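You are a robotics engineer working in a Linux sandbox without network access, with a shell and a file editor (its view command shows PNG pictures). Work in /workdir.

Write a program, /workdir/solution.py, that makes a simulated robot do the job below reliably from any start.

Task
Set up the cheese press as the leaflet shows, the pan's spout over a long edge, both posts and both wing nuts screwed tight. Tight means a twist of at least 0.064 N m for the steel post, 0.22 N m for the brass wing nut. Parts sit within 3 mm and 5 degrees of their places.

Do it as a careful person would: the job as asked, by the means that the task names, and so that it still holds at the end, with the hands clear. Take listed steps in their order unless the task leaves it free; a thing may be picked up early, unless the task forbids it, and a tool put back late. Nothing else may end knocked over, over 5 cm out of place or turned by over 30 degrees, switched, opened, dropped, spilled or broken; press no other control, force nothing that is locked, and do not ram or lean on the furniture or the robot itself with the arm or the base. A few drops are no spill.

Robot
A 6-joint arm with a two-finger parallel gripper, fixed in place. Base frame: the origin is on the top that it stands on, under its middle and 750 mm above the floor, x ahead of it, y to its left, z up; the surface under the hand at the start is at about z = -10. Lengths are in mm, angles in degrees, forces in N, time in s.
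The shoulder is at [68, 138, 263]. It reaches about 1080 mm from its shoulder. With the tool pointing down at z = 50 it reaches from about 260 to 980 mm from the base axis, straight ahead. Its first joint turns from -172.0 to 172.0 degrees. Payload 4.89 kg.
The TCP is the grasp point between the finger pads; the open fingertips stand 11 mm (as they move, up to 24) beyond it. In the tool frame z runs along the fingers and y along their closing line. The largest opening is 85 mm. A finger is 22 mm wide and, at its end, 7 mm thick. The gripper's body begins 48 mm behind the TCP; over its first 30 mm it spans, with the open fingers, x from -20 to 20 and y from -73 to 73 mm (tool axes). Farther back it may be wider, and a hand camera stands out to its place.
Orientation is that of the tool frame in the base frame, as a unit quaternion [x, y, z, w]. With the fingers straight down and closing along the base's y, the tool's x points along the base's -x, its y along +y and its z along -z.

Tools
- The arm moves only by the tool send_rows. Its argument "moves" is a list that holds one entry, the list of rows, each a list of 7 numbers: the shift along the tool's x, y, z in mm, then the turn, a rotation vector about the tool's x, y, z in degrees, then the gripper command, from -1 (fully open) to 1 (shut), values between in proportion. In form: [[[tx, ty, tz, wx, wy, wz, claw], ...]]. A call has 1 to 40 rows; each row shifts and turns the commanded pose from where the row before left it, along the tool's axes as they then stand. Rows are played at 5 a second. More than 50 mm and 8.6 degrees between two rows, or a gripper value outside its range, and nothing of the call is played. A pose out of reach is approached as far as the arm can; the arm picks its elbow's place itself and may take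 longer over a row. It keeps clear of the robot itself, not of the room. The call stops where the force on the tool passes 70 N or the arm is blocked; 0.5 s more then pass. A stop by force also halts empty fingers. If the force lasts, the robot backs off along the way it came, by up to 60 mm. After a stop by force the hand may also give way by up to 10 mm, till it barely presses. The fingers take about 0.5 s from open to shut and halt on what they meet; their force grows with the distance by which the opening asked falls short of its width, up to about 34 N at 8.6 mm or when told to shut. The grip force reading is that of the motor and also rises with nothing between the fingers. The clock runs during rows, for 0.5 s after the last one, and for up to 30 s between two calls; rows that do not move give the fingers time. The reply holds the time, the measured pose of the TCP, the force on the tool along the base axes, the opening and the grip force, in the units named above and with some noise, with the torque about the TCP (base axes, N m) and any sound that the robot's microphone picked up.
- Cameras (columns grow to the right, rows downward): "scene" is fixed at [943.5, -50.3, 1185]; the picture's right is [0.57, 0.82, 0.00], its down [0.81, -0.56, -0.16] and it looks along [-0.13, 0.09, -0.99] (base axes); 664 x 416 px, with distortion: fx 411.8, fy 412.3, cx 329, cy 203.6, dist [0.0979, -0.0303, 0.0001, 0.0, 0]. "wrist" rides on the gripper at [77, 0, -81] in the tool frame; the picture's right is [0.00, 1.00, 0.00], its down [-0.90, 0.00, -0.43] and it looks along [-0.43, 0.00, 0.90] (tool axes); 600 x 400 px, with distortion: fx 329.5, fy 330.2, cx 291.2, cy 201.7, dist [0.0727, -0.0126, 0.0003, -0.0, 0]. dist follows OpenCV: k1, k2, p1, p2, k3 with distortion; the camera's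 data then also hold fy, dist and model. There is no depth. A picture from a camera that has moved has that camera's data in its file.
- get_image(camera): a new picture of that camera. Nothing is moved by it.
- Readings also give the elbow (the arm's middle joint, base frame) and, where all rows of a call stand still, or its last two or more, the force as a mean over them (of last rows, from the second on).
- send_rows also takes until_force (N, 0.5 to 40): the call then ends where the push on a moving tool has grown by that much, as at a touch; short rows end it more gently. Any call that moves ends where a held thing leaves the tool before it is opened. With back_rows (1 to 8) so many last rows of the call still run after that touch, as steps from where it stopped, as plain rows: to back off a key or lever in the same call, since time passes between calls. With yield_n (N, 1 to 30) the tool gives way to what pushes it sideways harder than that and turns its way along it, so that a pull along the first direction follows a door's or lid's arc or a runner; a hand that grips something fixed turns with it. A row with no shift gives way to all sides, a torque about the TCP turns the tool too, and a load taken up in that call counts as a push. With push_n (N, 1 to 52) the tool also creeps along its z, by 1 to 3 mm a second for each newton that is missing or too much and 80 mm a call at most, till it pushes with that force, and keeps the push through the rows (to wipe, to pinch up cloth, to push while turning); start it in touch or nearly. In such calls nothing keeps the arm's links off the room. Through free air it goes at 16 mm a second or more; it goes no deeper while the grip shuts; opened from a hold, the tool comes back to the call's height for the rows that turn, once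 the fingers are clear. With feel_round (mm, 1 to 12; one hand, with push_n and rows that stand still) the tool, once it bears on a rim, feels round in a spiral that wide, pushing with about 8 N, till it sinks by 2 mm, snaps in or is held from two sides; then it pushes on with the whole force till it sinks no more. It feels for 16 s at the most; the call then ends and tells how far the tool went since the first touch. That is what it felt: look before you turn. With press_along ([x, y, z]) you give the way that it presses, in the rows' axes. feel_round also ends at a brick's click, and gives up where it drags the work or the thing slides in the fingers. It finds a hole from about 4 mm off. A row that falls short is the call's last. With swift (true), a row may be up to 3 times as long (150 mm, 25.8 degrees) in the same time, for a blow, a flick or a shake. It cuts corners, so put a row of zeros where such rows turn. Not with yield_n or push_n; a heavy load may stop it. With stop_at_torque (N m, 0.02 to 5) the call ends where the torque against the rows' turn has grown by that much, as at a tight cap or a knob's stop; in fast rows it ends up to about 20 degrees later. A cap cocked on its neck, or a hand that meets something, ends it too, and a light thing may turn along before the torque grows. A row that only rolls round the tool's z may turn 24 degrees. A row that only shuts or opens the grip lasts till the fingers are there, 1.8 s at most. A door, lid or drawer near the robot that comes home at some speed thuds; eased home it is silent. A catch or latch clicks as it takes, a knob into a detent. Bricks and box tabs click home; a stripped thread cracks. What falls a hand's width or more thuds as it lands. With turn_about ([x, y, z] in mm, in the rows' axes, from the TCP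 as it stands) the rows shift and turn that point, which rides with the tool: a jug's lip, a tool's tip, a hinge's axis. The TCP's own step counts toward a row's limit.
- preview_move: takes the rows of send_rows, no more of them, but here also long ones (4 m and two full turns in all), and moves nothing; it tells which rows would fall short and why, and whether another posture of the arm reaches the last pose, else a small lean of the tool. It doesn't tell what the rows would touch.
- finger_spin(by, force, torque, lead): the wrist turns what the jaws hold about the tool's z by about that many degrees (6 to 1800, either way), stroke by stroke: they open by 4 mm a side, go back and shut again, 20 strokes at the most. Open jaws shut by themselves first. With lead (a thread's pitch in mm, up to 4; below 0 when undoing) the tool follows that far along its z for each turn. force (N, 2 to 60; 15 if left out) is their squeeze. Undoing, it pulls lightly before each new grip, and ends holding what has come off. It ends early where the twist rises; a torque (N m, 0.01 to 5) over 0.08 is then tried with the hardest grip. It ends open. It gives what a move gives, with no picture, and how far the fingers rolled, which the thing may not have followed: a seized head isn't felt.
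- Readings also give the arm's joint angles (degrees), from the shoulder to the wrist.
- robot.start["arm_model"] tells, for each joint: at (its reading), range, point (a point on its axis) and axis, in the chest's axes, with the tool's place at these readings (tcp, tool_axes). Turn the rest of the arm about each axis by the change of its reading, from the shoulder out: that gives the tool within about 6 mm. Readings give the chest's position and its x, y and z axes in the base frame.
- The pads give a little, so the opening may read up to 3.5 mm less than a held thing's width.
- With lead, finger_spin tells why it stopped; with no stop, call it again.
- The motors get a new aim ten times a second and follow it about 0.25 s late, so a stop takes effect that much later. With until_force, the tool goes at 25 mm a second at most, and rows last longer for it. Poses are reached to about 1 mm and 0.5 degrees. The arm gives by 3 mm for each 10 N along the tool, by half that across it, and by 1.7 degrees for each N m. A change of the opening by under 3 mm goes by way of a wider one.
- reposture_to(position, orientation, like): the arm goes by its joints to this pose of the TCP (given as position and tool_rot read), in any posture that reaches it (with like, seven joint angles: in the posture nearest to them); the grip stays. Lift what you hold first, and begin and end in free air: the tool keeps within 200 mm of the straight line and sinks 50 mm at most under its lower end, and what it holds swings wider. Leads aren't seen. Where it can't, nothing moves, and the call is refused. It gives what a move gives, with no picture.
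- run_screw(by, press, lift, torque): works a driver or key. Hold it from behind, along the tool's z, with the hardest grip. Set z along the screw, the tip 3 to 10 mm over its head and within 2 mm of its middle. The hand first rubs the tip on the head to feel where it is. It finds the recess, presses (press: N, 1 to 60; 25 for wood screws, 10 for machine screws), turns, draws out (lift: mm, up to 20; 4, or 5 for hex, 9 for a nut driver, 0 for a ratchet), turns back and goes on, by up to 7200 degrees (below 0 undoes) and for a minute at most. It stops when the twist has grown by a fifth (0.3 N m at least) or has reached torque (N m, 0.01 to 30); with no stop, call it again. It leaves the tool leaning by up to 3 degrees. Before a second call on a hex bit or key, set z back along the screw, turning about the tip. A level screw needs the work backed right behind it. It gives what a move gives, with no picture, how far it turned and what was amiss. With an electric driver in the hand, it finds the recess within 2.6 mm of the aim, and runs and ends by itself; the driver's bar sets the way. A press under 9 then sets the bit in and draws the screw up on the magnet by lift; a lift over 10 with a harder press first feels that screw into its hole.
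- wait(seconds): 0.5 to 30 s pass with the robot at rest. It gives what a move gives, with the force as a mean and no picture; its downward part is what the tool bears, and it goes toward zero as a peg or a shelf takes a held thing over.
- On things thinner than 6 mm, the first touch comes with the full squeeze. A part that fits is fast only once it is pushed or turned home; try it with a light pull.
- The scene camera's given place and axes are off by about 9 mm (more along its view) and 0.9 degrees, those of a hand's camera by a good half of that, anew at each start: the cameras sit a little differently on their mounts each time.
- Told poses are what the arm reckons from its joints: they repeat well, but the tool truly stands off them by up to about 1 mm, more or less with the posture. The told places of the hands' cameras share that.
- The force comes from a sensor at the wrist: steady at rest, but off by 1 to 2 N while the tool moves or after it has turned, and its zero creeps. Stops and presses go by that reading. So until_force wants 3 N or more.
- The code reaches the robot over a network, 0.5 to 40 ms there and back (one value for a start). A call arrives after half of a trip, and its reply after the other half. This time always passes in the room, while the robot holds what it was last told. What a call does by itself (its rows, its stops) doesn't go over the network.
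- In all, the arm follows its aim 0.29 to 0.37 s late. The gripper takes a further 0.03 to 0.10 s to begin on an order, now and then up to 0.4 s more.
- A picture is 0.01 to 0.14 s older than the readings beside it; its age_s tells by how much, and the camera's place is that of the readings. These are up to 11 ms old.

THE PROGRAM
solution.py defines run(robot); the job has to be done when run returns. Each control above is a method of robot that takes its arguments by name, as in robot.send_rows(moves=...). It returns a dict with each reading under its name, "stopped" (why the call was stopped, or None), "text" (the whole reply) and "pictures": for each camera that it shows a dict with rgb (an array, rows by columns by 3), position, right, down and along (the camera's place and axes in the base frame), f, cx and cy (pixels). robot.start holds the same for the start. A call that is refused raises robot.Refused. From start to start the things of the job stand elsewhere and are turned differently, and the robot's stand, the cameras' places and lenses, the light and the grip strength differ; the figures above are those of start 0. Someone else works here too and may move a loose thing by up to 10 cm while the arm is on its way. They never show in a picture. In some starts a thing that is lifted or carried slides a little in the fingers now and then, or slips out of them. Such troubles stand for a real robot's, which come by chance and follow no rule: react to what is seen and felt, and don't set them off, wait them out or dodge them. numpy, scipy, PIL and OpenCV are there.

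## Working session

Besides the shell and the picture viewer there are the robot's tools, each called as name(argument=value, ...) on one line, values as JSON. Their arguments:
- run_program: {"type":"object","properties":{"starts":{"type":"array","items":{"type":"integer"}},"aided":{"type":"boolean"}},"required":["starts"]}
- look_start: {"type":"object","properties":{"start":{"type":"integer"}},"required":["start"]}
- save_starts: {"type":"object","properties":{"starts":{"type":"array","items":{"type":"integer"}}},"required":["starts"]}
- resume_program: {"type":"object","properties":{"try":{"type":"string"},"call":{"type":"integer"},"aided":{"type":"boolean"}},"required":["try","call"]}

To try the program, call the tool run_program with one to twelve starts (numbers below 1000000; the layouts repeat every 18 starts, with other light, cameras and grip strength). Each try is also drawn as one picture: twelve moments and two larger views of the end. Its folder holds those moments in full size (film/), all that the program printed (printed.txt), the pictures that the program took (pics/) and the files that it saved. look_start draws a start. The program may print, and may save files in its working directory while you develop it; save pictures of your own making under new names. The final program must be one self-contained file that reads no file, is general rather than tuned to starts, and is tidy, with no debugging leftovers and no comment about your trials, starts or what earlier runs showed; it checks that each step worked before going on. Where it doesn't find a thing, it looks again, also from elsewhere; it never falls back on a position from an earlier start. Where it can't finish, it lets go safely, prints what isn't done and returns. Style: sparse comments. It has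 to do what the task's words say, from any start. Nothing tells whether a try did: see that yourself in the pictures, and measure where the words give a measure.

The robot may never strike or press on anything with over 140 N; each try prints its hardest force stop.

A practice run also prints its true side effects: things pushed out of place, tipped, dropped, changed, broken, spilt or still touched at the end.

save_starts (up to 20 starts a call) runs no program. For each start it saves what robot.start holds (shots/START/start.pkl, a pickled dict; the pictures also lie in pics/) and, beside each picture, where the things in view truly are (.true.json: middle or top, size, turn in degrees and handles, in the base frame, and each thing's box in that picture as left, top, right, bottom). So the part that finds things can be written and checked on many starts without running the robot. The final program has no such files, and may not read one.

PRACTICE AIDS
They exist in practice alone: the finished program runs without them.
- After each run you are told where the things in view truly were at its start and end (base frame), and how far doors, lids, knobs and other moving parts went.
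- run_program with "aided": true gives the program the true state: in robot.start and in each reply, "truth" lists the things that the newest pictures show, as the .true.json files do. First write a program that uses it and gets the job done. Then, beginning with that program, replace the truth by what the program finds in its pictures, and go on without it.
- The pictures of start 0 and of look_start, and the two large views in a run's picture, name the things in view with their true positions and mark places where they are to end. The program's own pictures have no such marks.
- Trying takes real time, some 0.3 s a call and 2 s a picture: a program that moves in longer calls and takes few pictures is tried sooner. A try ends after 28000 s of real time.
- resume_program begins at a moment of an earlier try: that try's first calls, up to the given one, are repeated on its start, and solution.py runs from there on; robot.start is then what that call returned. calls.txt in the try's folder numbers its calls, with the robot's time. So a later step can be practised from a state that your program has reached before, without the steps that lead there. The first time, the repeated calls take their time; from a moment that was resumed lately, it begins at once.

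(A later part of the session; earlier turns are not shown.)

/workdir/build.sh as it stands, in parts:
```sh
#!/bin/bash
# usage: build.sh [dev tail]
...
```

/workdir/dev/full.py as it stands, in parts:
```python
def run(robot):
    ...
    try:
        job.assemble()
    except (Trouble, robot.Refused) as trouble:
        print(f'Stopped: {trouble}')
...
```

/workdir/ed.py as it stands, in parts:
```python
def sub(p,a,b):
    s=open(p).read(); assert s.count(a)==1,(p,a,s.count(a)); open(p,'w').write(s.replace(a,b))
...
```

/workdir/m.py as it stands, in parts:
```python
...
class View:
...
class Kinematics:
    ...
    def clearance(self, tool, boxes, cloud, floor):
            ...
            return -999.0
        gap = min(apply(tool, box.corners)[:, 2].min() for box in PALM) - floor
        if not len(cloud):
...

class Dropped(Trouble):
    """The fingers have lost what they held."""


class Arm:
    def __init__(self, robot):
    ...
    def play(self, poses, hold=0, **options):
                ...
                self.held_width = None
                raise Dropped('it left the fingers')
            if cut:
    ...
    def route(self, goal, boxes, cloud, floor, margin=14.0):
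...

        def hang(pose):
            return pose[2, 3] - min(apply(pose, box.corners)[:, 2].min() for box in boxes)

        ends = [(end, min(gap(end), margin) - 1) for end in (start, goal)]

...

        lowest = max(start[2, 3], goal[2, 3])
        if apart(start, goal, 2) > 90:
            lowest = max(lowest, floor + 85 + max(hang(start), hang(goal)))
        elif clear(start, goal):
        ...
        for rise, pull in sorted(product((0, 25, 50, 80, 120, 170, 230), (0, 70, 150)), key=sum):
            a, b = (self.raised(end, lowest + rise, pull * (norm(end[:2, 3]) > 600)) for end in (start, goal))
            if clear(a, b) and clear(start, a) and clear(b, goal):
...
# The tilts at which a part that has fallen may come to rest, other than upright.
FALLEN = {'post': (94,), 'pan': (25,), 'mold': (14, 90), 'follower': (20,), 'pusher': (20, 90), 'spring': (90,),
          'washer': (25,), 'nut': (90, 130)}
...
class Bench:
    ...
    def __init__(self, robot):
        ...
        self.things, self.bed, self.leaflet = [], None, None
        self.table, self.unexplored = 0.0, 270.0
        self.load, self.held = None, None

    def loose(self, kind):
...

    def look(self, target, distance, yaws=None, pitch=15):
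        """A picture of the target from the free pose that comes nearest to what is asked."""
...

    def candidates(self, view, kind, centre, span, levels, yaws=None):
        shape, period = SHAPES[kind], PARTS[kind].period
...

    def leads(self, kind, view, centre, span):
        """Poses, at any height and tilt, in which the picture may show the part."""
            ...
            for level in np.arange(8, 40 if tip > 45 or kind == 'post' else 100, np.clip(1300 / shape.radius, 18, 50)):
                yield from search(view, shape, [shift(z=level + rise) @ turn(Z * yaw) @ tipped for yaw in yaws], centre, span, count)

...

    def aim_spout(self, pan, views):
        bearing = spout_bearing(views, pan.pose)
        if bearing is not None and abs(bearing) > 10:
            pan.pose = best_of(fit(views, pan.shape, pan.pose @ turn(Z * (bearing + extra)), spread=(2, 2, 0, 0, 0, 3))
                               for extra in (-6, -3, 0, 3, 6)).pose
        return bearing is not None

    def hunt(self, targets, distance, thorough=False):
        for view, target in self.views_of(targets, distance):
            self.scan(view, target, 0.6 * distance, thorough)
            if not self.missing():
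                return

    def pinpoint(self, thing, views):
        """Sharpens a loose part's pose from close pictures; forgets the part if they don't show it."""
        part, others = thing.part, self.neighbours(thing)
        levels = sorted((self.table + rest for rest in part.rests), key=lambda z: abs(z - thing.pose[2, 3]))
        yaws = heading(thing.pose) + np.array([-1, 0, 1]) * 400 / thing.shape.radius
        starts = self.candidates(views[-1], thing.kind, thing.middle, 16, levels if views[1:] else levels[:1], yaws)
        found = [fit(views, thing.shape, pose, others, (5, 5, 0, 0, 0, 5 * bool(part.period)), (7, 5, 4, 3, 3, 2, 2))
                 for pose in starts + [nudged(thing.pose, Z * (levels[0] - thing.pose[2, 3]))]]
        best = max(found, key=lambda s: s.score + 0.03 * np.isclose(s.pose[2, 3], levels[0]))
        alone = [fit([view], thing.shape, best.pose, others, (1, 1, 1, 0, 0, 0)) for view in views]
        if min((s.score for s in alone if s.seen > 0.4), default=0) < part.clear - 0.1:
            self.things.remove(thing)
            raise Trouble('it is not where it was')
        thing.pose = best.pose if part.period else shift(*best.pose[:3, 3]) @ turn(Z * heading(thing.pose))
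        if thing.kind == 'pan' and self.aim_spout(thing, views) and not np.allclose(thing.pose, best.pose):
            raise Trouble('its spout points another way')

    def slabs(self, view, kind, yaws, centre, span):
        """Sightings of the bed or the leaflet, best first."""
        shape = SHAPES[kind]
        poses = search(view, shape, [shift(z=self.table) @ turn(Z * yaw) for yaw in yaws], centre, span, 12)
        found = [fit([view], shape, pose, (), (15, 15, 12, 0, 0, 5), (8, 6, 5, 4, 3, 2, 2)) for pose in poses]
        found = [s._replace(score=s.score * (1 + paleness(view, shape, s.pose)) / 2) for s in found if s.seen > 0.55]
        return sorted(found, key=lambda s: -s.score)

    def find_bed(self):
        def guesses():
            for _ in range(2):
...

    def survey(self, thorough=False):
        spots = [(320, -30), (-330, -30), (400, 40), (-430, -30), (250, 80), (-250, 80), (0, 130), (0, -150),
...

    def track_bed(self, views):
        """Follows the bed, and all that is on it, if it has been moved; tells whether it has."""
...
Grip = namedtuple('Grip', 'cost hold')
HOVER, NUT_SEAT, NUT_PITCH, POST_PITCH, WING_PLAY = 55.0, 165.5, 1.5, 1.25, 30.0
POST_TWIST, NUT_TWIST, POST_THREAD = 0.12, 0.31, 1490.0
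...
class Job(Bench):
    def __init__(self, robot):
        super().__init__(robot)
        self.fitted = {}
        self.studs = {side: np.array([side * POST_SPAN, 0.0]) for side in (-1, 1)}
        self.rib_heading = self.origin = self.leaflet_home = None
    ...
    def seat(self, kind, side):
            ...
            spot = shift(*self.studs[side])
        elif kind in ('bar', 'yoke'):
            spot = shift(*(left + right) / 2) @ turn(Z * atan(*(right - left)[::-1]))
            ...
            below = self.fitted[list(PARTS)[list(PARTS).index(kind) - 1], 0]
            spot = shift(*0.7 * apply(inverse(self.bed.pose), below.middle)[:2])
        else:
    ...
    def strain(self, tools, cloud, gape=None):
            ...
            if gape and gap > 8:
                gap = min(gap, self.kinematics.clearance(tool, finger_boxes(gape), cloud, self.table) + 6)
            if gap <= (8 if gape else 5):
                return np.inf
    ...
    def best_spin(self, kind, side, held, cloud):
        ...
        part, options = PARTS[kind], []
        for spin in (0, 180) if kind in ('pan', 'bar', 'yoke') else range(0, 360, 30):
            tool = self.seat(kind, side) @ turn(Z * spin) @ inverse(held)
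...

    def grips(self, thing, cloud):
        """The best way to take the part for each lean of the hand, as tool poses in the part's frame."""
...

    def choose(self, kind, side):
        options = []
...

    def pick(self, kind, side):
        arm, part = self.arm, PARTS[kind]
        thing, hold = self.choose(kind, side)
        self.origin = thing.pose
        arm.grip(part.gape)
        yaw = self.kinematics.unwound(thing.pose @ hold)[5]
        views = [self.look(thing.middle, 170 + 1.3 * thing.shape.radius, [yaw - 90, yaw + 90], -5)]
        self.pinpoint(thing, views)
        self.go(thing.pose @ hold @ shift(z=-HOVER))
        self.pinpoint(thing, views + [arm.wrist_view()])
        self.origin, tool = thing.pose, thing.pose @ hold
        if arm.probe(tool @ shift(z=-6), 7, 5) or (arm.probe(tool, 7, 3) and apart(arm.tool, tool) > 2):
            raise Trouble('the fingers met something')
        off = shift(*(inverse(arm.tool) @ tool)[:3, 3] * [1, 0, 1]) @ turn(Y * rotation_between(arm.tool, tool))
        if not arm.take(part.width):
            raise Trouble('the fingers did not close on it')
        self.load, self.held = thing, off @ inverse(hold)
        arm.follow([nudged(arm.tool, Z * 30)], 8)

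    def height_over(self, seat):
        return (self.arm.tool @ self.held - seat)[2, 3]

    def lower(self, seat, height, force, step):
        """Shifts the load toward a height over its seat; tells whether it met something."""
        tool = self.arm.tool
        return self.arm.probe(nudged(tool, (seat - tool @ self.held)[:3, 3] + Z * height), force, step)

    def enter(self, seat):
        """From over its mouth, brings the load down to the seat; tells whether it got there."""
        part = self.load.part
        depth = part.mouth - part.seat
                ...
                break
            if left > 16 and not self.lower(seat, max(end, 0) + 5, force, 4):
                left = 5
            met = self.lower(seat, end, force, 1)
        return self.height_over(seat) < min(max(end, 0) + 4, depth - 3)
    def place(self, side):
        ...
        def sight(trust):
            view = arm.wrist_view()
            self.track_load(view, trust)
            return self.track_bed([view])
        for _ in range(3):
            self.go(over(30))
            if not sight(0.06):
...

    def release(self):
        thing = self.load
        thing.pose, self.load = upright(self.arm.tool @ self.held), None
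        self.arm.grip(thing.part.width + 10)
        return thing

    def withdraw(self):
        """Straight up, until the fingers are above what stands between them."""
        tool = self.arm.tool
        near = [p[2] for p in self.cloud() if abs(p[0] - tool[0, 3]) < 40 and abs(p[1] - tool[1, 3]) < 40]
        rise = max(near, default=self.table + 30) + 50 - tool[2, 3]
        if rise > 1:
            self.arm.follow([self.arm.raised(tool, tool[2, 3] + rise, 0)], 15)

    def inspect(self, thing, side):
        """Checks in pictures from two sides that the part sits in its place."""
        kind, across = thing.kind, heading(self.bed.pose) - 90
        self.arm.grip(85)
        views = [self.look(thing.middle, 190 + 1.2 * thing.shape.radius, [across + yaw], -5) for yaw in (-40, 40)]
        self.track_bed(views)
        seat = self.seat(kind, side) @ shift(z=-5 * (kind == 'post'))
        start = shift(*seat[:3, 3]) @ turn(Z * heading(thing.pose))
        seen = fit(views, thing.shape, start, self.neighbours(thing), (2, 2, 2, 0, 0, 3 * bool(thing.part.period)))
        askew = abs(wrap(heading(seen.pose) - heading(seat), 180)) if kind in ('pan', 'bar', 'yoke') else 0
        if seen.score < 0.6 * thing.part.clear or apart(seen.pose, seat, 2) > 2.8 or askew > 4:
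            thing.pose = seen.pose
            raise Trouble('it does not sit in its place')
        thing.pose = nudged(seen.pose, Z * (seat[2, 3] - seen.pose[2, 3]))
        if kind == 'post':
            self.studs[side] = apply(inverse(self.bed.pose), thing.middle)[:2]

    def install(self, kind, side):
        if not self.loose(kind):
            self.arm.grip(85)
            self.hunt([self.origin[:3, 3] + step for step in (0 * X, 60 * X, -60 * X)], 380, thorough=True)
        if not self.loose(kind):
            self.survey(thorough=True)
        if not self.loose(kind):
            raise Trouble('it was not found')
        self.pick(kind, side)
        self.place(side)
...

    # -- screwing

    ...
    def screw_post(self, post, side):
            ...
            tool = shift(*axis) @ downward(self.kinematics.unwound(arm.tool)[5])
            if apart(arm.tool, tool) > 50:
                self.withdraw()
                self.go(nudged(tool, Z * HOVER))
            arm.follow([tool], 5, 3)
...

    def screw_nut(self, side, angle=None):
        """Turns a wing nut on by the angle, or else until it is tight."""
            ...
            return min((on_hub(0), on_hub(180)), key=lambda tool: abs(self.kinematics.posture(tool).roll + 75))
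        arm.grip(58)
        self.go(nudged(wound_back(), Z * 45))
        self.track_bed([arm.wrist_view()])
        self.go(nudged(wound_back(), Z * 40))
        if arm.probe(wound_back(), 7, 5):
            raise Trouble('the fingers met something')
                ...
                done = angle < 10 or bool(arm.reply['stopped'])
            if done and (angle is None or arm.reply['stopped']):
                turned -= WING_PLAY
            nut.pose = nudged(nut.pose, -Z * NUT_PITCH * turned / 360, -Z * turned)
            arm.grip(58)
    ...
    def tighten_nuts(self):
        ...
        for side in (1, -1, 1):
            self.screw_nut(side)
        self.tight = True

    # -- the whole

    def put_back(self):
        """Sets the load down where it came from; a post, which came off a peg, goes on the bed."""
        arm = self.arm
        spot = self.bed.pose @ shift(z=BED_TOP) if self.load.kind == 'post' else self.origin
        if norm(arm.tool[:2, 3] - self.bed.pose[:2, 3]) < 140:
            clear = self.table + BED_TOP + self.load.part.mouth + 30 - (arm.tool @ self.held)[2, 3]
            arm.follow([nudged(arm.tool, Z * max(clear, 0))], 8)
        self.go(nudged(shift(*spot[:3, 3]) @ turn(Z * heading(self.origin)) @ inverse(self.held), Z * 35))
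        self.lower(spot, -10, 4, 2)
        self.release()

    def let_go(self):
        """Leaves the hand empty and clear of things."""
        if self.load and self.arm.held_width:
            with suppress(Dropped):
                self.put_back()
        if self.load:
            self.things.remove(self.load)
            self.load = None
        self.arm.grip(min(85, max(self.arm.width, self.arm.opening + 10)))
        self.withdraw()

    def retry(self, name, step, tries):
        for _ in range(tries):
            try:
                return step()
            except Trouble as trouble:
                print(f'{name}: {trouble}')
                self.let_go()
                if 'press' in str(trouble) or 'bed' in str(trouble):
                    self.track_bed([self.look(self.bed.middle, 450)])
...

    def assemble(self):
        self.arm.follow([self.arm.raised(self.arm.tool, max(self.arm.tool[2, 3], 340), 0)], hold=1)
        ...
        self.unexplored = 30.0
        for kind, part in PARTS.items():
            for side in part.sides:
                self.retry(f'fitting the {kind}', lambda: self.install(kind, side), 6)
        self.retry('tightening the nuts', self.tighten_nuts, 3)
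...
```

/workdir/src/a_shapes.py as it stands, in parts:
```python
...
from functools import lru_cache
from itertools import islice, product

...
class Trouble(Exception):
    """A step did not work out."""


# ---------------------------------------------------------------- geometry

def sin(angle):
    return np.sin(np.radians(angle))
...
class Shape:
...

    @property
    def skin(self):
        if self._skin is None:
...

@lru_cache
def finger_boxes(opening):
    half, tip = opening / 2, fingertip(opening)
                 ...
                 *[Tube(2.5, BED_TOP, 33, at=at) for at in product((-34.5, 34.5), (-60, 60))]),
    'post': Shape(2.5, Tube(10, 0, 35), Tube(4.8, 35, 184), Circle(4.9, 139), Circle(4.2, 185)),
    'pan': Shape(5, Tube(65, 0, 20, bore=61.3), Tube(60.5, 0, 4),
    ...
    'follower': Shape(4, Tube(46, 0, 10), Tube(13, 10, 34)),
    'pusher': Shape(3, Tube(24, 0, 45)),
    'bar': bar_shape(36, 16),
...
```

```bash
cd /workdir && cat t5.py; cat drops.py; cat off.py; cat t.py; ls runs | tail -30
```

```text
# t5.py far|near kinds.. : locate on drop data
from drops import *
class R: pass
mode=sys.argv[1]; ims=[]
for d in pickle.load(open('drops.pkl','rb')):
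    k=d['kind']
    if k not in sys.argv[2:] or len(d['ns'])<4 or (d['tilt']==0 and k!='pan') or d['c'][2]<-50 or (k=='washer' and d['tilt']==0 and d['n']%4): continue
    r=R(); r.start=pickle.load(open(d['run']+'/start.pkl','rb')); j=Job(r); j.table=d['st']['table']
    vs=load(d['run'],Camera(d['st']['mount']),d['ns'])
    j.things=[Thing(a,P) for a,P,_ in d['st']['things'] if a in('bed','leaflet')]; j.bed=j.loose('bed')[0]
    for v in vs:
        for t in v.o['truth']:
            a=NAMES.get(t['name'])
            if a in PARTS and t['tilt'] in(0,180) and norm(t['centre']-d['c'])>3:
                th=Thing(*truth([t])[0])
                if all(norm(th.middle-x.middle)>3 for x in j.things): j.things.append(th)
    t=time.time(); use=vs[:1] if mode=='far' else [vs[1],vs[3],vs[2]]
    f=j.locate(k,use,d['c']+([30,-30,0] if mode=='far' else [6,-5,0]),200 if mode=='far' else 45)
    if f: f[0]=j.polish(k,f[0],use)
    e=[norm(apply(s.pose,SHAPES[k].middle)-d['c']) for s in f]; lim=(20 if k=='pan' else 4)+(30 if mode=='far' else 0)
    print(d['run'][-2:],d['n'],k,d['tilt'],'|',*[f'{s.score:.2f}/{s.seen:.1f} e{x:.0f} t{tilt(s.pose):.0f};' for s,x in list(zip(f,e))[:1]],
          'true',[(i,round(float(s.score),2)) for i,(s,x) in enumerate(zip(f,e)) if x<lim][:1],'false',[round(float(s.score),2) for s,x in zip(f,e) if x>max(lim,25)][:1],f'{time.time()-t:.0f}s',flush=True)
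    if f: ims.append(crop(use[0],apply(f[0].pose,SHAPES[k].middle),[(SHAPES[k],f[0].pose)],int(30+1.1*SHAPES[k].radius),240))
mont(ims,f'v/{sys.argv[2]}.png',6,0.85)
from off import *
import re
def drops():
    for run in sorted(glob.glob('runs/016_start*')):
        for l in open(run+'/log.txt'):
            m=re.match(r'  DROP (\w+) \w+ (\d+) .*tilt (\d+) .* at (\[.*\]) yaw (.*)',l)
            if m:
                n=int(m[2]); st=pickle.load(open(f'{run}/p{n:04d}.pkl','rb'))['state']
                ns=[n]
                for k in range(n+1,n+12):
                    f=f'{run}/p{k:04d}.pkl'
                    if os.path.exists(f):
                        if pickle.load(open(f,'rb'))['stack'][:2]!=['look','_assemble'] or len(ns)==4: break
                        ns.append(k)
                yield dict(run=run,kind=m[1],n=n,ns=ns,tilt=int(m[3]),c=np.array(eval(m[4])),yaw=float(m[5]),st=st)
def crop(v,c,items,r=45,size=300):
    s=size/(2*r); p=v.project(np.array([c]))[0]
    M=np.array([[s,0,size/2-s*p[0]],[0,s,size/2-s*p[1]]])
    im=cv2.warpAffine(v.rgb[...,::-1].copy(),M,(size,size),flags=cv2.INTER_CUBIC)
    for sh,P in items:
        e,_=v.visible(sh,P,())
        for q in (v.project(apply(P,e[:,:3]))*s+M[:,2] if len(e) else []): cv2.circle(im,(int(q[0]*16),int(q[1]*16)),14,(255,0,0),-1,cv2.LINE_AA,4)
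    return im
if __name__=='__main__': pickle.dump(list(drops()),open('drops.pkl','wb'))
import pickle, glob, time, sys, os
from m import *
from mont import mont
np.set_printoptions(precision=2, suppress=True, linewidth=200)
NAMES = {'marble press bed': 'bed', 'drip pan': 'pan', 'cheese mold': 'mold', 'follower disc': 'follower', 'pusher block': 'pusher',
         'maple press bar': 'bar', 'coil spring': 'spring', 'walnut yoke': 'yoke', 'brass washer': 'washer', 'steel post': 'post',
         'brass wing nut': 'nut', 'cheese press leaflet': 'leaflet'}
def truth(lst):
    out=[]
    for t in lst:
        k=NAMES.get(t['name'])
        if not k: continue
        P=shift(*t['centre'][:2],t['foot_top_z'][0])@turn(Z*t.get('yaw',0))
        if k=='pan': P=P@shift(0,11.5,0)
        out.append((k,P))
    return out
def mkview(o,cam,camera):
    p=dict(o['pictures'][cam])
    if p['rgb'].ndim<3: p['rgb']=cv2.imdecode(p['rgb'],1)
    if cam=='scene': return View(p,told_pose(p),Camera(np.eye(4)))
    last=o.get('last',o)
    tool=told_pose(p)@inverse(MOUNT); tool[:3,3]=last['position']
    v=View(p,tool,camera,finger_boxes(last['opening'])); v.last=last
    return v
def load(run,camera=None,only=None):
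    camera=camera or Camera(MOUNT); out=[]
    for f in sorted(glob.glob(run+'/p*.pkl'),key=lambda f:int(f.split('/p')[-1][:-4])):
        n=int(f.split('/p')[-1][:-4])
        if only is not None and n not in only: continue
        o=pickle.load(open(f,'rb'))
        for cam in o['pictures']:
            v=mkview(o,cam,camera); v.cam=cam; v.n=n; v.truth=truth(o.get('truth',[])); v.o=o; out.append(v)
    return out
def draw(v,items,s=2,others=()):
    im=cv2.resize(v.rgb[...,::-1],None,fx=s,fy=s,interpolation=cv2.INTER_CUBIC)
    for it in items:
        k,P=it[:2]; col=it[2] if len(it)>2 else (0,255,0)
        sh=SHAPES[k] if isinstance(k,str) else k
        e,_=v.visible(sh,P,others)
        if not len(e): continue
        for p in v.project(apply(P,e[:,:3])):
            cv2.circle(im,(int(((p[0]+.5)*s-.5)*16),int(((p[1]+.5)*s-.5)*16)),12,col,-1,cv2.LINE_AA,4)
    return im
def err(P,T,period=360): return np.array([*(P[:3,3]-T[:3,3]),wrap(heading(P)-heading(T),period)])
from off import *
import json
LEAF={6:(365,28,93),10:(384,-143,104),11:(311,305,30),12:(363,321,51)}
class R: pass
for s in map(int,sys.argv[1:]):
    r=R(); r.start=pickle.load(open(f'shots/{s}/start.pkl','rb'))
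    T=truth(json.load(open(f'shots/{s}/pics/000_scene.true.json'))['things'])
    j=Job(r); j.things=[Thing(k,P) for k,P in T]; j.bed=j.loose('bed')[0]; j.table=j.bed.pose[2,3]
    if s in LEAF: j.things.append(Thing('leaflet',shift(*LEAF[s][:2],j.table)@turn(Z*LEAF[s][2])))
    j.leaflet=j.loose('leaflet')[0]; j.rib_heading=heading(j.loose('bar')[0].pose)
    t=time.time();g=j.free_place_for_leaflet();print(s,'leaflet',(g-j.leaflet.pose)[:2,3],round(heading(g)-heading(j.leaflet.pose)),round(time.time()-t),end=' ');j.leaflet.pose=g
    for k,p in PARTS.items():
        for side in p.sides:
            try: th,h=j.choose(k,side)
            except Trouble: print(k,'FAIL',end=' ');continue
            tool=th.pose@h; po=j.kinematics.posture(tool); gap=j.kinematics.clearance(tool,PALM,j.cloud(th),j.table+8)
            c,sp=j.best_spin(k,side,inverse(h),j.cloud(th))
            if lean(tool)>1 or gap<24 or c>8: print('%s[l%d b%d r%d g%d c%d]'%(k,round(lean(tool)),po.bend,po.roll,gap,c),end=' ')
            th.pose=j.seat(k,side)@shift(z=-5*(k=='post'))@turn(Z*sp);th.fitted=True;j.fitted[k,side]=th
    print(round(time.time()-t),flush=True)
012_start0
013_start0
014_start1
014_start12
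014_start2
014_start21
014_start27
014_start7
015_start1
015_start12
015_start2
015_start21
015_start22
015_start23
015_start26
015_start27
015_start29
015_start31
015_start33
015_start7
016_start36
016_start37
016_start38
016_start39
016_start40
016_start41
016_start43
016_start44
016_start45
016_start48
```

```bash
cd /workdir && cat > e1.py <<'EOF'
from ed import *
sub(A, "Tube(10, 0, 35), Tube(4.8, 35, 184)", "Tube(10, 0, 40.5), Tube(4.8, 40.5, 184)")
sub(A, "Shape(3, Tube(24, 0, 45))", "Shape(3, Tube(24, 0, 45), Circle(14.5, 0))")
sub(A, """@lru_cache
def finger_boxes""", '''def pinch(spot, yaw, pitch, width, drop):
    """The tool pose that has the spot between the pads, with the fingers reaching drop below it."""
    slope = abs(sin(pitch))
    inset = min(11, 0.5 * drop / (slope + 1e-9))
    contact = np.array([-np.sign(pitch) * (11 - inset), 0, fingertip(width) - (drop - inset * slope) / cos(pitch)])
    return shift(*spot) @ downward(yaw, pitch) @ shift(*-contact)


def lowest(pose, boxes):
    return min(apply(pose, box.corners)[:, 2].min() for box in boxes)


@lru_cache
def finger_boxes''')
sub(C, "min(apply(tool, box.corners)[:, 2].min() for box in PALM) - floor", "lowest(tool, PALM) - floor")
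sub(D, """        def hang(pose):
            return pose[2, 3] - min(apply(pose, box.corners)[:, 2].min() for box in boxes)

""", "")
sub(D, """        lowest = max(start[2, 3], goal[2, 3])
        if apart(start, goal, 2) > 90:
            lowest = max(lowest, floor + 85 + max(hang(start), hang(goal)))""", """        level = max(start[2, 3], goal[2, 3])
        if apart(start, goal, 2) > 90:
            level = max(level, *(floor + 85 + end[2, 3] - lowest(end, boxes) for end in (start, goal)))""")
sub(D, "lowest + rise", "level + rise")

between(E, "FALLEN = {", "    @property\n    def middle", '''FALLEN = {'post': (94,), 'pan': (25,), 'mold': (14,), 'follower': (20,), 'pusher': (20, 90), 'spring': (90,),
          'washer': (25,), 'nut': (90, 130)}
# Where along its axis a part that lies on its side is taken, and its width there.
FLANKS = {'post': (62, 9.5), 'pusher': (30, 47.6), 'spring': (19, 20.2), 'nut': (17.5, 45)}
GAZE = unit(np.array([0, -0.1, 1]))


class Thing:
    def __init__(self, kind, pose, astray=False):
        self.kind, self.pose, self.shape, self.part = kind, pose, SHAPES[kind], PARTS.get(kind)
        self.fitted, self.astray, self.lying = False, astray, kind in FLANKS and tilt(pose) > 50
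        if self.lying:
            along, width = FLANKS[kind]
            self.part = self.part._replace(grip=(0, 0, along), width=width, gape=width + 15)

    @property
    def bottom(self):
        return apply(self.pose, self.shape.skin)[:, 2].min()

''')
sub(E, """        self.table, self.unexplored = 0.0, 270.0
        self.load, self.held = None, None
""", '''        self.table, self.hints = 0.0, []
        self.load, self.held = None, None

    @property
    def ceiling(self):
        """How high things may stand that have not been found."""
        tallest = max((SHAPES[kind].height for kind in self.missing()), default=0) if self.bed in self.things else 240
        return self.table + 30 + tallest
''')
between(E, "    def look(self", "    def candidates", '''    def look(self, target, distance, yaws=None, pitch=15, unlike=()):
        """A picture of the target from the free pose that comes nearest to what is asked."""
        now, ceiling, options = self.kinematics.unwound(self.arm.tool)[5], self.ceiling, []
        for yaw, tip, scale in product(range(0, 360, 15), range(-35, 46, 10), (1, 1.2, 1.5, 0.85)):
            tool = downward(yaw, tip)
            tool = nudged(tool, target - apply(tool @ MOUNT, GAZE * distance * scale))
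            posture = self.kinematics.posture(tool)
            fresh = all((tool @ MOUNT)[:3, :3] @ GAZE @ unit(target - view.eye) < cos(30) for view in unlike)
            if posture and fresh and posture.bend > 22 and tool[2, 3] > ceiling + 30:
                askew = min(abs(wrap(yaw - wanted)) for wanted in yaws) if yaws else 0
                winding = abs(posture.azimuth - posture.roll - now)
                options.append((askew / 2 + abs(tip - pitch) + winding / 15 + 70 * abs(scale - 1), tool))
        cloud, boxes = self.cloud(), PALM + finger_boxes(self.arm.opening)
        free = (tool for _, tool in sorted(options, key=lambda option: option[0])
                if self.kinematics.clearance(tool, boxes, cloud, self.table) > 22)
        for tool in islice(free, 8):
            if self.go(tool, needed=False):
                return self.arm.wrist_view()
        raise Trouble('there is no place to look from')

    def views_of(self, targets, distance):
        for target in targets:
            with suppress(Trouble):
                yield self.look(target, distance), target

    def views_around(self, target, distance, count):
        views = []
        with suppress(Trouble):
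            while len(views) < count:
                views.append(self.look(target, distance, pitch=-5, unlike=views))
        return views

''')
between(E, "    def leads(self", "    def slabs(", '''    def aim_spout(self, pan, views):
        bearing = spout_bearing(views, pan.pose)
        if bearing is not None and abs(bearing) > 10:
            best = best_of(fit(views, pan.shape, pan.pose @ turn(Z * (bearing + extra)), spread=(2, 2, 0, 0, 0, 3))
                           for extra in (-6, -3, 0, 3, 6))
            if not pan.astray or best.score > judge(views, pan.shape, pan.pose).score - 0.03:
                pan.pose = best.pose
        return bearing is not None

    def leads(self, kind, view, centre, span):
        """Poses, at any height and tilt, in which the picture may show the part."""
        shape, part = SHAPES[kind], PARTS[kind]
        step = 90 if kind == 'pan' else np.clip(270 / shape.radius, 2.5, 15)
        count = 3 if span < 100 else 6 if shape.radius > 40 else 24
        for tip in (0, *FALLEN.get(kind, ())):
            yaws = np.arange(0, 360, step if tip > 45 else 30) if tip else np.arange(0, part.period or 1, step)
            tipped = turn(X * tip) @ shift(*-shape.middle)
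            rise = self.table - apply(tipped, shape.skin)[:, 2].min()
            highest = 40 if tip > 45 or kind == 'post' else 100 if tip else max(100, part.seat + 50)
            for level in rise + np.arange(BOARD, highest, np.clip(1300 / shape.radius, 18, 50)):
                if abs(level - centre[2]) < span + 5:
                    stances = [shift(z=level) @ turn(Z * yaw) @ tipped for yaw in yaws]
                    yield from search(view, shape, stances, centre, span, count)

    def resolve(self, kind, pose, views):
        """The fit with all six degrees free."""
        shape, spread = SHAPES[kind], (3, 3, 3, 4, 4, 4 * bool(PARTS[kind].period))
        others = self.neighbours(Thing(kind, pose))
        return fit(views, shape, pose, others, spread, (6, 5, 4, 3, 3, 2, 2), pose @ shift(*shape.middle))

    def polish(self, kind, best, views):
        """Jolts a sighting out of fits that are only nearly right."""
        middle = shift(*SHAPES[kind].middle)
        jolts = [shift(*axis * way) for axis in (X, Y, Z) for way in (-7, 7)]
        jolts += [turn(axis * angle) for axis in (X, Y) for angle in (-12, -5, 5, 12)]
        jolts += [turn(X * 180)] * int(tilt(best.pose) > 70)
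        for _ in range(4):
            starts = [best.pose @ middle @ jolt @ inverse(middle) for jolt in jolts]
            if kind == 'pan':
                starts.append(best_of(judge(views, SPOUT, best.pose @ turn(Z * spin)) for spin in range(360)).pose)
            better = self.ranked(kind, [self.resolve(kind, start, views) for start in starts], 0)
            if not better or better[0].score < best.score + 0.01:
                break
            best = better[0]
        return best

    def has_room(self, thing):
        """Whether the part could be there: over the table and not inside something known."""
        skin = apply(thing.pose, thing.shape.skin)
        core = skin + unit(thing.middle - skin) * 1.5
        sunk = sum(other.shape.holds(other.pose, core) for other in self.things
                   if norm(other.middle - thing.middle) < other.shape.radius + thing.shape.radius)
        return thing.bottom > self.table - 4 and np.mean(sunk > 0) < 0.2

    def ranked(self, kind, sightings, gap):
        """The sightings that can be true, best first, without those within the gap of a better one."""
        ends, kept = np.outer((0, 2), SHAPES[kind].middle), []
        for s in sorted(sightings, key=lambda s: -s.score):
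            if (len(kept) < 20 and s.seen > 0.4 and self.has_room(Thing(kind, s.pose))
                    and all(norm(apply(s.pose, ends) - apply(k.pose, ends)).max() >= gap for k in kept)):
                kept.append(s)
        return kept

    def locate(self, kind, views, centre, span):
        """Sightings of a part that may lie anyhow, best first."""
        shape, found = SHAPES[kind], []
        for view, other in permutations(views[:2], 2):
            for pose in self.leads(kind, view, centre, span):
                ray = view.eye - apply(pose, shape.middle)
                pose = best_of(judge([other], shape, nudged(pose, ray * up / ray[2])) for up in range(-24, 29, 4)).pose
                found.append(judge(views, shape, pose, self.neighbours(Thing(kind, pose))))
        return self.ranked(kind, [self.resolve(kind, s.pose, views) for s in self.ranked(kind, found, 0)], span / 9)

    def examine(self, kind, spot):
        """Adds the part if close pictures from several sides show it near the spot."""
        shape = SHAPES[kind]
        views = self.views_around(spot, 170 + 1.3 * shape.radius, 3)
        found = [self.polish(kind, s, views) for s in self.locate(kind, views, spot, 30 + 0.4 * shape.radius)[:3]]
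        for pose, score, _ in self.ranked(kind, found, 0)[:1]:
            if score > 0.32:
                self.things.append(Thing(kind, upright(pose) if tilt(pose) * shape.radius < 110 else pose, astray=True))

    def seek(self, targets):
        """Looks for missing parts that may lie anyhow: from afar for leads, then at each lead from close by."""
        for target in targets:
            views = self.views_around(target, 380, 2) if self.missing() else []
            for kind in self.missing():
                for lead in self.locate(kind, views, target, 200)[:3]:
                    if lead.score > 0.24 and kind in self.missing():
                        self.examine(kind, apply(lead.pose, SHAPES[kind].middle))

    def pinpoint(self, thing, views):
        """Sharpens a loose part's pose from close pictures; forgets the part if they don't show it."""
        part, others, level = thing.part, self.neighbours(thing), thing.pose[2, 3]
        starts = [thing.pose]
        if not thing.astray:
            yaws = heading(thing.pose) + np.array([-1, 0, 1]) * 400 / thing.shape.radius
            levels = self.table + np.array(part.rests) if views[1:] else [level]
            starts += self.candidates(views[-1], thing.kind, thing.middle, 16, levels, yaws)
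        turns, reaches = bool(part.period or thing.lying), (3, 3, 2, 2) if thing.astray else (7, 5, 4, 3, 3, 2, 2)
        found = [fit(views, thing.shape, pose, others, (5, 5, 0, 0, 0, 5 * turns), reaches) for pose in starts]
        best = max(found, key=lambda s: s.score + 0.03 * np.isclose(s.pose[2, 3], level))
        alone = [fit([view], thing.shape, best.pose, others, (1, 1, 1, 0, 0, 0)) for view in views]
        if min((s.score for s in alone if s.seen > 0.4), default=0) < (0.25 if thing.astray else part.clear - 0.1):
            self.forget(thing)
            raise Trouble('it is not where it was')
        thing.pose = best.pose
        if thing.kind == 'pan' and self.aim_spout(thing, views) and not np.allclose(thing.pose, best.pose):
            raise Trouble('its spout points another way')

    def forget(self, thing):
        self.things.remove(thing)
        below = np.array([*thing.middle[:2], self.table + 25])
        self.hints = [below, thing.middle + 30 * X] + [below + 130 * way for way in (X, -X, Y, -Y)]

''')
between(E, "    def survey(self", "    def track_bed", '''    def spots(self):
        around = [(320, -30), (-330, -30), (400, 40), (-430, -30), (250, 80), (-250, 80), (0, 130), (0, -150),
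                  (600, 0), (-650, 0), (400, 280), (-400, 280)]
        return [apply(self.bed.pose, [x, y, 30]) for x, y in around]

    def survey(self, thorough=False):
        for view, target in self.views_of((spot for spot in self.spots() if self.missing()), 420):
            self.scan(view, target, 250, thorough)

    def find_missing(self):
        if self.missing():
            self.arm.grip(85)
        self.seek(self.hints)
        self.survey()
        self.survey(thorough=True)
        self.seek(self.spots())
        if self.missing():
            raise Lost('not found: ' + ', '.join(self.missing()))

''')
sub(A, "from itertools import islice, product", "from itertools import islice, permutations, product")
sub(A, '''    """A step did not work out."""
''', '''    """A step did not work out."""


class Lost(Exception):
    """The job cannot be finished."""
''')
sub(D, '''class Dropped(Trouble):
    """The fingers have lost what they held."""


''', '')
sub(D, "raise Dropped('it left the fingers')", "raise Trouble('it left the fingers')")
EOF
python3 e1.py && grep -n "## pinpoint\|pick<install.*F" runs/015_start2/log.txt | head -0; grep "follow<pick" runs/015_start2/log.txt | cut -c1-150 | head -16
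```

```text
27 101.4 follow<pick<install [677.3 310.2 202.2] F [0.1 0.0 -2.3] tz -0.01 o 9.2 j6 0.2 
101 232.3 follow<pick<install [677.1 390.1 202.4] F [0.2 0.0 -2.3] tz -0.01 o 9.2 j6 6.7 
156 331.8 follow<pick<install [730.1 -515.4 57.7] F [0.6 -0.2 -1.9] tz -0.04 o 4.4 j6 26.1 
181 380.0 follow<pick<install [777.9 -307.7 103.3] F [0.1 -0.4 -4.4] tz -0.04 o 4.4 j6 -2.9 
205 425.3 follow<pick<install [701.5 -353.1 64.6] F [0.2 0.2 -1.7] tz -0.01 o 25.3 j6 5.7 
230 474.2 follow<pick<install [833.1 -371.7 70.2] F [-0.5 -0.3 -0.6] tz -0.02 o 48.0 j6 -4.8 
255 521.1 follow<pick<install [866.9 211.5 60.3] F [0.3 0.3 -1.1] tz -0.03 o 36.1 j6 -84.4 
282 578.4 follow<pick<install [744.4 185.8 58.3] F [-0.2 0.3 -0.7] tz -0.03 o 19.6 j6 -40.4 
307 627.6 follow<pick<install [743.5 129.9 58.9] F [0.0 0.4 -1.2] tz -0.01 o 20.5 j6 89.6 
332 673.3 follow<pick<install [802.9 211.6 54.7] F [0.2 -0.1 -1.1] tz -0.03 o 29.9 j6 -83.5 
357 723.8 follow<pick<install [805.2 392.8 53.4] F [-0.1 -0.2 -0.8] tz -0.02 o 25.5 j6 -49.2 
393 783.5 follow<pick<install [865.1 392.8 53.8] F [0.2 0.0 -1.1] tz -0.04 o 25.5 j6 -50.9 
418 828.3 follow<pick<install [744.3 339.5 53.6] F [0.1 0.0 -1.0] tz -0.03 o 18.7 j6 -73.6 
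452 885.1 follow<pick<install [744.3 254.8 53.4] F [1.0 -0.2 -0.9] tz -0.03 o 18.7 j6 -80.4 
```

```bash
cd /workdir && cat > e2.py <<'EOF'
from ed import *
sub(F, "HOVER, NUT_SEAT, NUT_PITCH, POST_PITCH, WING_PLAY = 55.0, 165.5, 1.5, 1.25, 30.0", "HOVER, NUT_SEAT, NUT_PITCH, POST_PITCH = 55.0, 165.5, 1.5, 1.25")
sub(F, "        self.fitted = {}\n", "        self.fitted, self.misses = {}, []\n")
sub(F, "shift(*0.7 * apply", "shift(*0.5 * apply")
sub(F, """                gap = min(gap, self.kinematics.clearance(tool, finger_boxes(gape), cloud, self.table) + 6)
""", """                beside = cloud[cloud[:, 2] > lowest(tool, finger_boxes(gape)) + 0.5]
                gap = min(gap, self.kinematics.clearance(tool, finger_boxes(gape), beside, self.table) + 6)
""")
between(F, "    def grips(self", "    def choose(", '''    def rated(self, thing, hold, cloud, cost):
        tool = thing.pose @ hold
        tried = sum(apart(tool, miss) < 20 and abs(tool[:3, 1] @ miss[:3, 1]) > cos(25) for miss in self.misses)
        strain = self.strain([tool, tool @ shift(z=-HOVER), nudged(tool, Z * 30)], cloud, thing.part.gape)
        return Grip(cost + strain + 25 * tried, hold)

    def top_grips(self, thing, cloud):
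        part = thing.part
        # On its rib a thin part leaves the fingertips room below it; after a miss they try without that.
        raised = (part.low < 0 and abs(thing.bottom - self.table - part.rests[0]) < 2
                  and not sum(apart(thing.pose, miss) < 50 for miss in self.misses) % 2)
        low = part.low if raised else max(part.low, 1.0)
        floor = thing.bottom + min(low, 1) - 0.7
        spins = (0, -14, 14, -63, 63, -117, 117) if thing.kind == 'pan' else range(0, 360, part.period or 15)
        if thing.kind == 'washer' and raised:
            spins = [self.rib_heading - heading(thing.pose) + a + b for a in (0, 180) for b in (-22, -11, 0, 11, 22)]
        for pitch in range(-42, 43, 7):
            holds = [turn(Z * spin) @ pinch(part.grip, flip, pitch, part.width, part.grip[2] - low)
                     for spin, flip in product(spins, (0, 180) if part.grip[1] else (0,))]
            options = [self.rated(thing, hold, cloud, abs(pitch) / 3 + 3 * bool(pitch))
                       for hold in holds if lowest(thing.pose @ hold, finger_boxes(part.width)) > floor]
            yield from sorted(options, key=lambda grip: grip.cost)[:1]

    def side_grips(self, thing, cloud):
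        """The hand leans toward a lying part's top as it takes it, and the other way as it fits it."""
        spot, axis = apply(thing.pose, thing.part.grip), thing.pose[:3, 2]
        drop = min(spot[2] - thing.bottom - 1, 14)
        for pitch, (flip, sign) in product(range(-14, 64, 7), ((0, 1), (180, -1))):
            tool = pinch(spot, atan(axis[1], axis[0]) + flip, sign * pitch, thing.part.width, drop)
            yield self.rated(thing, inverse(thing.pose) @ tool, cloud, 20 + abs(pitch - tilt(thing.pose) / 2) / 3)

    def grips(self, thing, cloud):
        """The best ways to take the part for each lean of the hand, as tool poses in the part's frame."""
        return [grip for grip in (self.side_grips if thing.lying else self.top_grips)(thing, cloud) if grip.cost < np.inf]

''')
between(F, "    def pick(self", "    def height_over", '''    def pick(self, kind, side):
        thing, hold = self.choose(kind, side)
        arm, part = self.arm, thing.part
        arm.grip(part.gape)
        yaw = self.kinematics.unwound(thing.pose @ hold)[5]
        views = [self.look(thing.middle, 170 + 1.3 * thing.shape.radius, [yaw - 90, yaw + 90], -5)]
        self.pinpoint(thing, views)
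        self.go(thing.pose @ hold @ shift(z=-HOVER))
        self.pinpoint(thing, views + [arm.wrist_view()])
        tool = thing.pose @ hold
        self.misses.append(tool)
        if arm.probe(tool @ shift(z=-6), 7, 5) or (arm.probe(tool, 7, 3) and apart(arm.tool, tool) > 2):
            raise Trouble('the fingers met something')
        off = shift(*(inverse(arm.tool) @ tool)[:3, 3] * [1, 0, 1]) @ turn(Y * rotation_between(arm.tool, tool))
        if not arm.take(part.width):
            raise Trouble('the fingers did not close on it')
        self.misses.pop()
        self.load, self.held = thing, off @ inverse(hold)
        # A post that came off its peg can be set down again only on the flat bed.
        self.origin = self.bed.pose @ shift(z=BED_TOP) if kind == 'post' and not thing.astray else thing.pose
        self.lift()

    def lift(self):
        """Straight up, and off the press if the load is on it."""
        spot = apply(inverse(self.bed.pose) @ self.arm.tool @ self.held, 0 * Z)
        rise = BED_TOP + self.load.part.mouth + 20 - spot[2] if self.bed.shape.bounds.distance(spot * [1, 1, 0]) <= 0 else 0
        if self.arm.probe(nudged(self.arm.tool, Z * max(rise, 30)), 20, 5):
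            raise Trouble('it is stuck')

''')
sub(F, """            if left > 16 and not self.lower(seat, max(end, 0) + 5, force, 4):
                left = 5
""", """            if left > 16:
                self.lower(seat, max(end, 0) + 5, force, 4)
""")
between(F, "    def release(self", "    # -- screwing", '''    def release(self):
        self.things.remove(self.load)
        self.things.append(Thing(self.load.kind, upright(self.arm.tool @ self.held)))
        width, self.load = self.load.part.width, None
        self.arm.grip(width + 10)
        return self.things[-1]

    def withdraw(self):
        """Straight up, until the fingers are above what stands between them."""
        tool = self.arm.tool
        near = [p[2] for p in self.cloud() if abs(p[0] - tool[0, 3]) < 40 and abs(p[1] - tool[1, 3]) < 40]
        level = max([self.ceiling, *near]) + 50
        if level > tool[2, 3] + 1:
            self.arm.follow([self.arm.raised(tool, level, 0)], 15)

    def sits(self, thing, side, sunk=0.0):
        seat = self.seat(thing.kind, side) @ shift(z=-sunk)
        askew = abs(wrap(heading(thing.pose) - heading(seat), 180)) if thing.kind in ('pan', *BARS) else 0
        return apart(thing.pose, seat, 2) < 2.8 and abs((thing.pose - seat)[2, 3]) < 3.5 and max(askew, tilt(thing.pose)) < 4

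    def inspect(self, thing, side, sunk=0.0):
        """Tells from pictures from two sides whether the part sits in its place, screwed down by sunk."""
        across = heading(self.bed.pose) - 90
        self.withdraw()
        self.arm.grip(85)
        views = [self.look(thing.middle, 190 + 1.2 * thing.shape.radius, [across + yaw], -5) for yaw in (-40, 40)]
        self.track_bed(views)
        start = shift(*self.seat(thing.kind, side)[:3, 3] - Z * sunk) @ turn(Z * heading(thing.pose))
        seen = fit(views, thing.shape, start, self.neighbours(thing), (2, 2, 2, 0, 0, 3 * bool(thing.part.period)))
        good = seen.score > 0.6 * thing.part.clear and self.sits(Thing(thing.kind, seen.pose), side, sunk)
        if good and thing.kind == 'pan':
            good = abs(spout_bearing(views, seen.pose) or 0) < 10
        if good:
            thing.pose = nudged(seen.pose, Z * (start - seen.pose)[2, 3])
        return good

    def install(self, kind, side):
        self.find_missing()
        landed = [thing for thing in self.loose(kind) if self.sits(thing, side, 2.5 * (kind == 'post'))]
        if not landed:
            self.pick(kind, side)
            self.place(side)
        thing = landed[0] if landed else self.release()
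        try:
            if kind == 'post':
                self.screw_post(thing, side)
                if self.inspect(thing, side, thing.part.seat):
                    self.studs[side] = apply(inverse(self.bed.pose), thing.middle)[:2]
            elif not landed and not self.inspect(thing, side):
                raise Trouble('it does not sit in its place')
        except Trouble:
            self.forget(thing)
            raise
        thing.fitted, self.fitted[kind, side] = True, thing

''')
sub(F, """            if apart(arm.tool, tool) > 50:
                self.withdraw()
""", """            if apart(arm.tool, tool) > 50 or lean(arm.tool) > 50:
                self.withdraw()
                arm.grip(30)
""")
sub(F, """        self.track_bed([arm.wrist_view()])
        self.go(nudged(wound_back(), Z * 40))
""", """        view = arm.wrist_view()
        self.track_bed([view])
        self.aim_wings(nut, view)
        self.go(nudged(wound_back(), Z * 40))
""")
sub(F, """            if done and (angle is None or arm.reply['stopped']):
                turned -= WING_PLAY
""", "")
sub(F, """            arm.grip(58)
        self.withdraw()

""", """            arm.grip(58)
        self.go(nudged(arm.tool, Z * 45))
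        self.aim_wings(nut, arm.wrist_view())

""")
sub(F, "    def screw_nut(self", '''    def aim_wings(self, nut, view):
        """Reads the nut's heading from a picture, since the fingers slip on its hub till they meet the wings."""
        best = best_of(fit([view], nut.shape, nut.pose @ turn(Z * spin), self.neighbours(nut), (1, 1, 1, 0, 0, 5))
                       for spin in range(-90, 90, 10))
        if best.score > 0.3:
            nut.pose = shift(*nut.pose[:3, 3]) @ turn(Z * heading(best.pose))

    def screw_nut(self''')
sub(F, """            self.screw_nut(side)
        self.tight = True
""", """            self.screw_nut(side)
        if not all(self.inspect(self.fitted['nut', side], side, PARTS['nut'].seat - NUT_SEAT) for side in (1, -1)):
            raise Trouble('a nut is not down on its washer')
        self.tight = True
""")
between(F, "    def put_back(self", "    def assemble", '''    def put_back(self):
        """Sets the load down where it came from or, failing that, on what is under it."""
        with suppress(Trouble):
            self.lift()
            self.go(nudged(self.origin @ inverse(self.held), Z * 35))
        if self.arm.held_width:
            self.arm.probe(nudged(self.arm.tool, Z * (self.table - self.arm.tool[2, 3])), 4, 2)

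    def let_go(self):
        """Leaves the hand empty and clear of things."""
        if self.load:
            if self.arm.held_width:
                with suppress(Trouble):
                    self.put_back()
            self.forget(self.release())
        self.arm.grip(min(85, max(self.arm.width, self.arm.opening + 10 * (self.arm.opening > self.arm.width + 1))))
        self.withdraw()

    def retry(self, name, step, tries):
        for _ in range(tries):
            try:
                return step()
            except Trouble as trouble:
                print(f'{name}: {trouble}')
            with suppress(Trouble):
                self.let_go()
                self.track_bed([self.look(self.bed.middle, 450)])
        raise Lost(f'{name} failed')

''')
sub(F, """            with suppress(Trouble):
                self.retry('moving""", """            with suppress(Lost):
                self.retry('moving""")
between(F, "        if self.missing():\n            self.survey()\n", "        for kind, part in PARTS.items():", "")
sub(F, "side), 6)", "side), 8)")
sub(F, "except (Trouble, robot.Refused) as trouble", "except (Trouble, Lost, robot.Refused) as trouble")
sub('dev/full.py', "except (Trouble, robot.Refused) as trouble", "except (Trouble, Lost, robot.Refused) as trouble")
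s=open(F).read().replace("('pan', 'bar', 'yoke')","('pan', *BARS)").replace("in ('bar', 'yoke')","in BARS"); open(F,'w').write(s)
EOF
python3 e2.py && ./build.sh log full && (python3 t.py 1 7 8 9 11 & python3 t.py 12 13 14 15 17 0; wait)
```

```text
1 leaflet [20. 20.] -24 10 post[l21 b43 r4 g30 c0] pan[l7 b152 r-2 g30 c4] spring[l0 b82 r140 g17 c1] washer[l21 b26 r-10 g21 c1] washer[l35 b32 r-12 g25 c1] nut[l7 b34 r-31 g30 c0] 24
12 leaflet [0. 0.] -12 11 post[l14 b32 r-11 g30 c1] pan[l7 b147 r-4 g30 c4] spring[l0 b82 r140 g17 c1] washer[l28 b37 r-10 g20 c0] washer[l35 b32 r-12 g26 c1] nut[l7 b35 r-31 g26 c0] 27
7 leaflet [0. 0.] 0 10 post[l21 b43 r4 g30 c0] pan[l7 b154 r2 g30 c4] spring[l0 b82 r140 g20 c1] washer[l21 b26 r-10 g18 c0] washer[l35 b30 r-23 g26 c1] nut[l7 b35 r-31 g30 c0] 25
13 leaflet [0. 0.] -8 10 post[l21 b43 r4 g30 c0] pan[l7 b153 r3 g30 c4] spring[l0 b70 r8 g19 c2] spring[l0 b82 r140 g12 c1] washer[l28 b37 r-10 g20 c0] washer[l35 b32 r-12 g26 c1] nut[l7 b35 r-31 g30 c0] 26
8 leaflet [0. 0.] 0 10 post[l21 b43 r4 g30 c0] pan[l7 b148 r0 g30 c4] spring[l0 b82 r140 g18 c1] washer[l28 b33 r-33 g13 c0] washer[l35 b25 r-35 g23 c0] nut[l7 b34 r-31 g29 c0] 24
14 leaflet [0. 0.] -8 11 post[l21 b43 r4 g30 c0] pan[l7 b152 r2 g30 c4] spring[l0 b82 r140 g14 c1] washer[l21 b26 r-10 g12 c0] washer[l35 b25 r-35 g13 c0] nut[l7 b34 r-31 g25 c0] 25
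9 leaflet [0. 0.] -24 10 post[l21 b43 r4 g30 c0] pan[l7 b148 r1 g30 c4] spring[l0 b82 r140 g21 c1] washer[l21 b26 r-10 g18 c0] washer[l35 b30 r-23 g26 c1] nut[l7 b34 r-31 g30 c0] 24
15 leaflet [0. 0.] 0 9 post[l21 b43 r4 g30 c0] pan[l7 b151 r0 g30 c4] washer[l21 b26 r-10 g19 c0] washer[l35 b30 r-23 g26 c1] nut[l7 b35 r-31 g30 c0] 22
11 leaflet [0. 0.] 0 10 post[l21 b43 r4 g30 c0] pan[l7 b148 r0 g30 c4] spring[l21 b80 r87 g30 c0] washer[l21 b26 r-10 g13 c0] washer[l35 b25 r-35 g18 c0] nut[l7 b34 r-31 g30 c0] 24
17 leaflet [ 0. 10.] -24 10 post[l21 b43 r4 g30 c0] pan[l7 b152 r0 g30 c4] spring[l0 b82 r140 g17 c1] washer[l21 b26 r-10 g16 c1] washer[l35 b30 r-23 g26 c1] nut[l7 b34 r-31 g30 c0] 23
0 leaflet [0. 0.] 0 11 spring[l0 b88 r134 g19 c2] 28
```

```bash
cd /workdir && cat > t6.py <<'EOF'
# feasibility of side grips
from off import *
import json
LEAF={6:(365,28,93),10:(384,-143,104),11:(311,305,30),12:(363,321,51)}
class R: pass
for s in map(int,sys.argv[1:]):
    r=R(); r.start=pickle.load(open(f'shots/{s}/start.pkl','rb'))
    T=truth(json.load(open(f'shots/{s}/pics/000_scene.true.json'))['things'])
    j=Job(r); j.things=[Thing(k,P) for k,P in T]; j.bed=j.loose('bed')[0]; j.table=j.bed.pose[2,3]
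    if s in LEAF: j.things.append(Thing('leaflet',shift(*LEAF[s][:2],j.table)@turn(Z*LEAF[s][2])))
    j.leaflet=j.loose('leaflet')[0]; j.rib_heading=heading(j.loose('bar')[0].pose)
    for k,p in PARTS.items():
        for side in p.sides:
            try: th,h=j.choose(k,side)
            except Trouble: print(k,'FAIL',end=' ');continue
            if k in FLANKS:
              for tip in [t for t in FALLEN[k] if t>50]:
                out=[]
                for yaw in range(0,360,45):
                    P=shift(*th.pose[:2,3])@turn(Z*yaw)@turn(X*(91.6 if k=='post' else tip))@shift(*-th.shape.middle); f=Thing(k,P,True); f.pose=nudged(P,Z*(j.table+8-f.bottom))
                    cl=j.cloud(th); o=[(g.cost+b[0],g.hold,b[1]) for g in j.grips(f,cl) for b in [j.best_spin(k,side,inverse(g.hold),cl)]]
                    if not o: out.append('--'); continue
                    c,hh,sp=min(o,key=lambda a:a[0]); out.append('xx' if c==np.inf else '%d/%d'%(lean(f.pose@hh),lean(hh)))
                print(s,k,tip,*out,flush=True)
            c,sp=j.best_spin(k,side,inverse(h),j.cloud(th))
            th.pose=j.seat(k,side)@shift(z=-5*(k=='post'))@turn(Z*sp);th.fitted=True;j.fitted[k,side]=th
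EOF
(python3 t6.py 7 > /tmp/a & python3 t6.py 0 > /tmp/b; wait; cat /tmp/a /tmp/b)
```

```text
7 post 94 35/56 0/91 0/91 xx 0/91 28/63 34/56 34/56
7 post 94 49/42 xx 0/91 0/91 xx 34/56 34/56 34/56
7 pusher 90 41/48 41/48 41/48 41/48 41/48 35/55 41/48 41/48
7 spring 90 14/76 35/54 13/76 21/68 35/54 41/48 0/89 13/76
7 spring 90 xx 41/48 28/61 28/61 49/41 48/41 -- 0/90
7 nut 90 56/33 21/68 6/83 6/83 21/68 41/48 7/82 7/82
7 nut 130 56/73 21/109 7/123 7/123 21/109 48/81 7/123 7/123
7 nut 90 41/48 7/97 7/97 7/97 7/97 41/48 14/76 14/76
7 nut 130 56/73 xx xx xx xx 48/81 14/116 14/116
0 post 94 41/49 41/49 28/63 xx xx xx 28/63 49/42
0 post 94 41/49 48/42 35/56 35/56 49/42 48/42 49/42 49/42
0 pusher 90 xx xx xx xx 28/62 35/55 49/41 49/41
0 spring 90 13/76 28/61 28/61 35/54 41/48 35/55 35/55 0/89
0 spring 90 xx 41/48 35/54 41/48 41/48 41/48 xx xx
0 nut 90 13/76 28/61 21/68 21/68 41/48 41/48 41/48 28/62
0 nut 130 14/116 35/95 21/108 21/108 35/95 63/67 56/73 34/95
0 nut 90 28/61 41/48 28/61 28/61 41/48 41/48 35/55 41/48
0 nut 130 28/101 49/81 28/101 35/95 56/73 56/73 35/95 56/73
```

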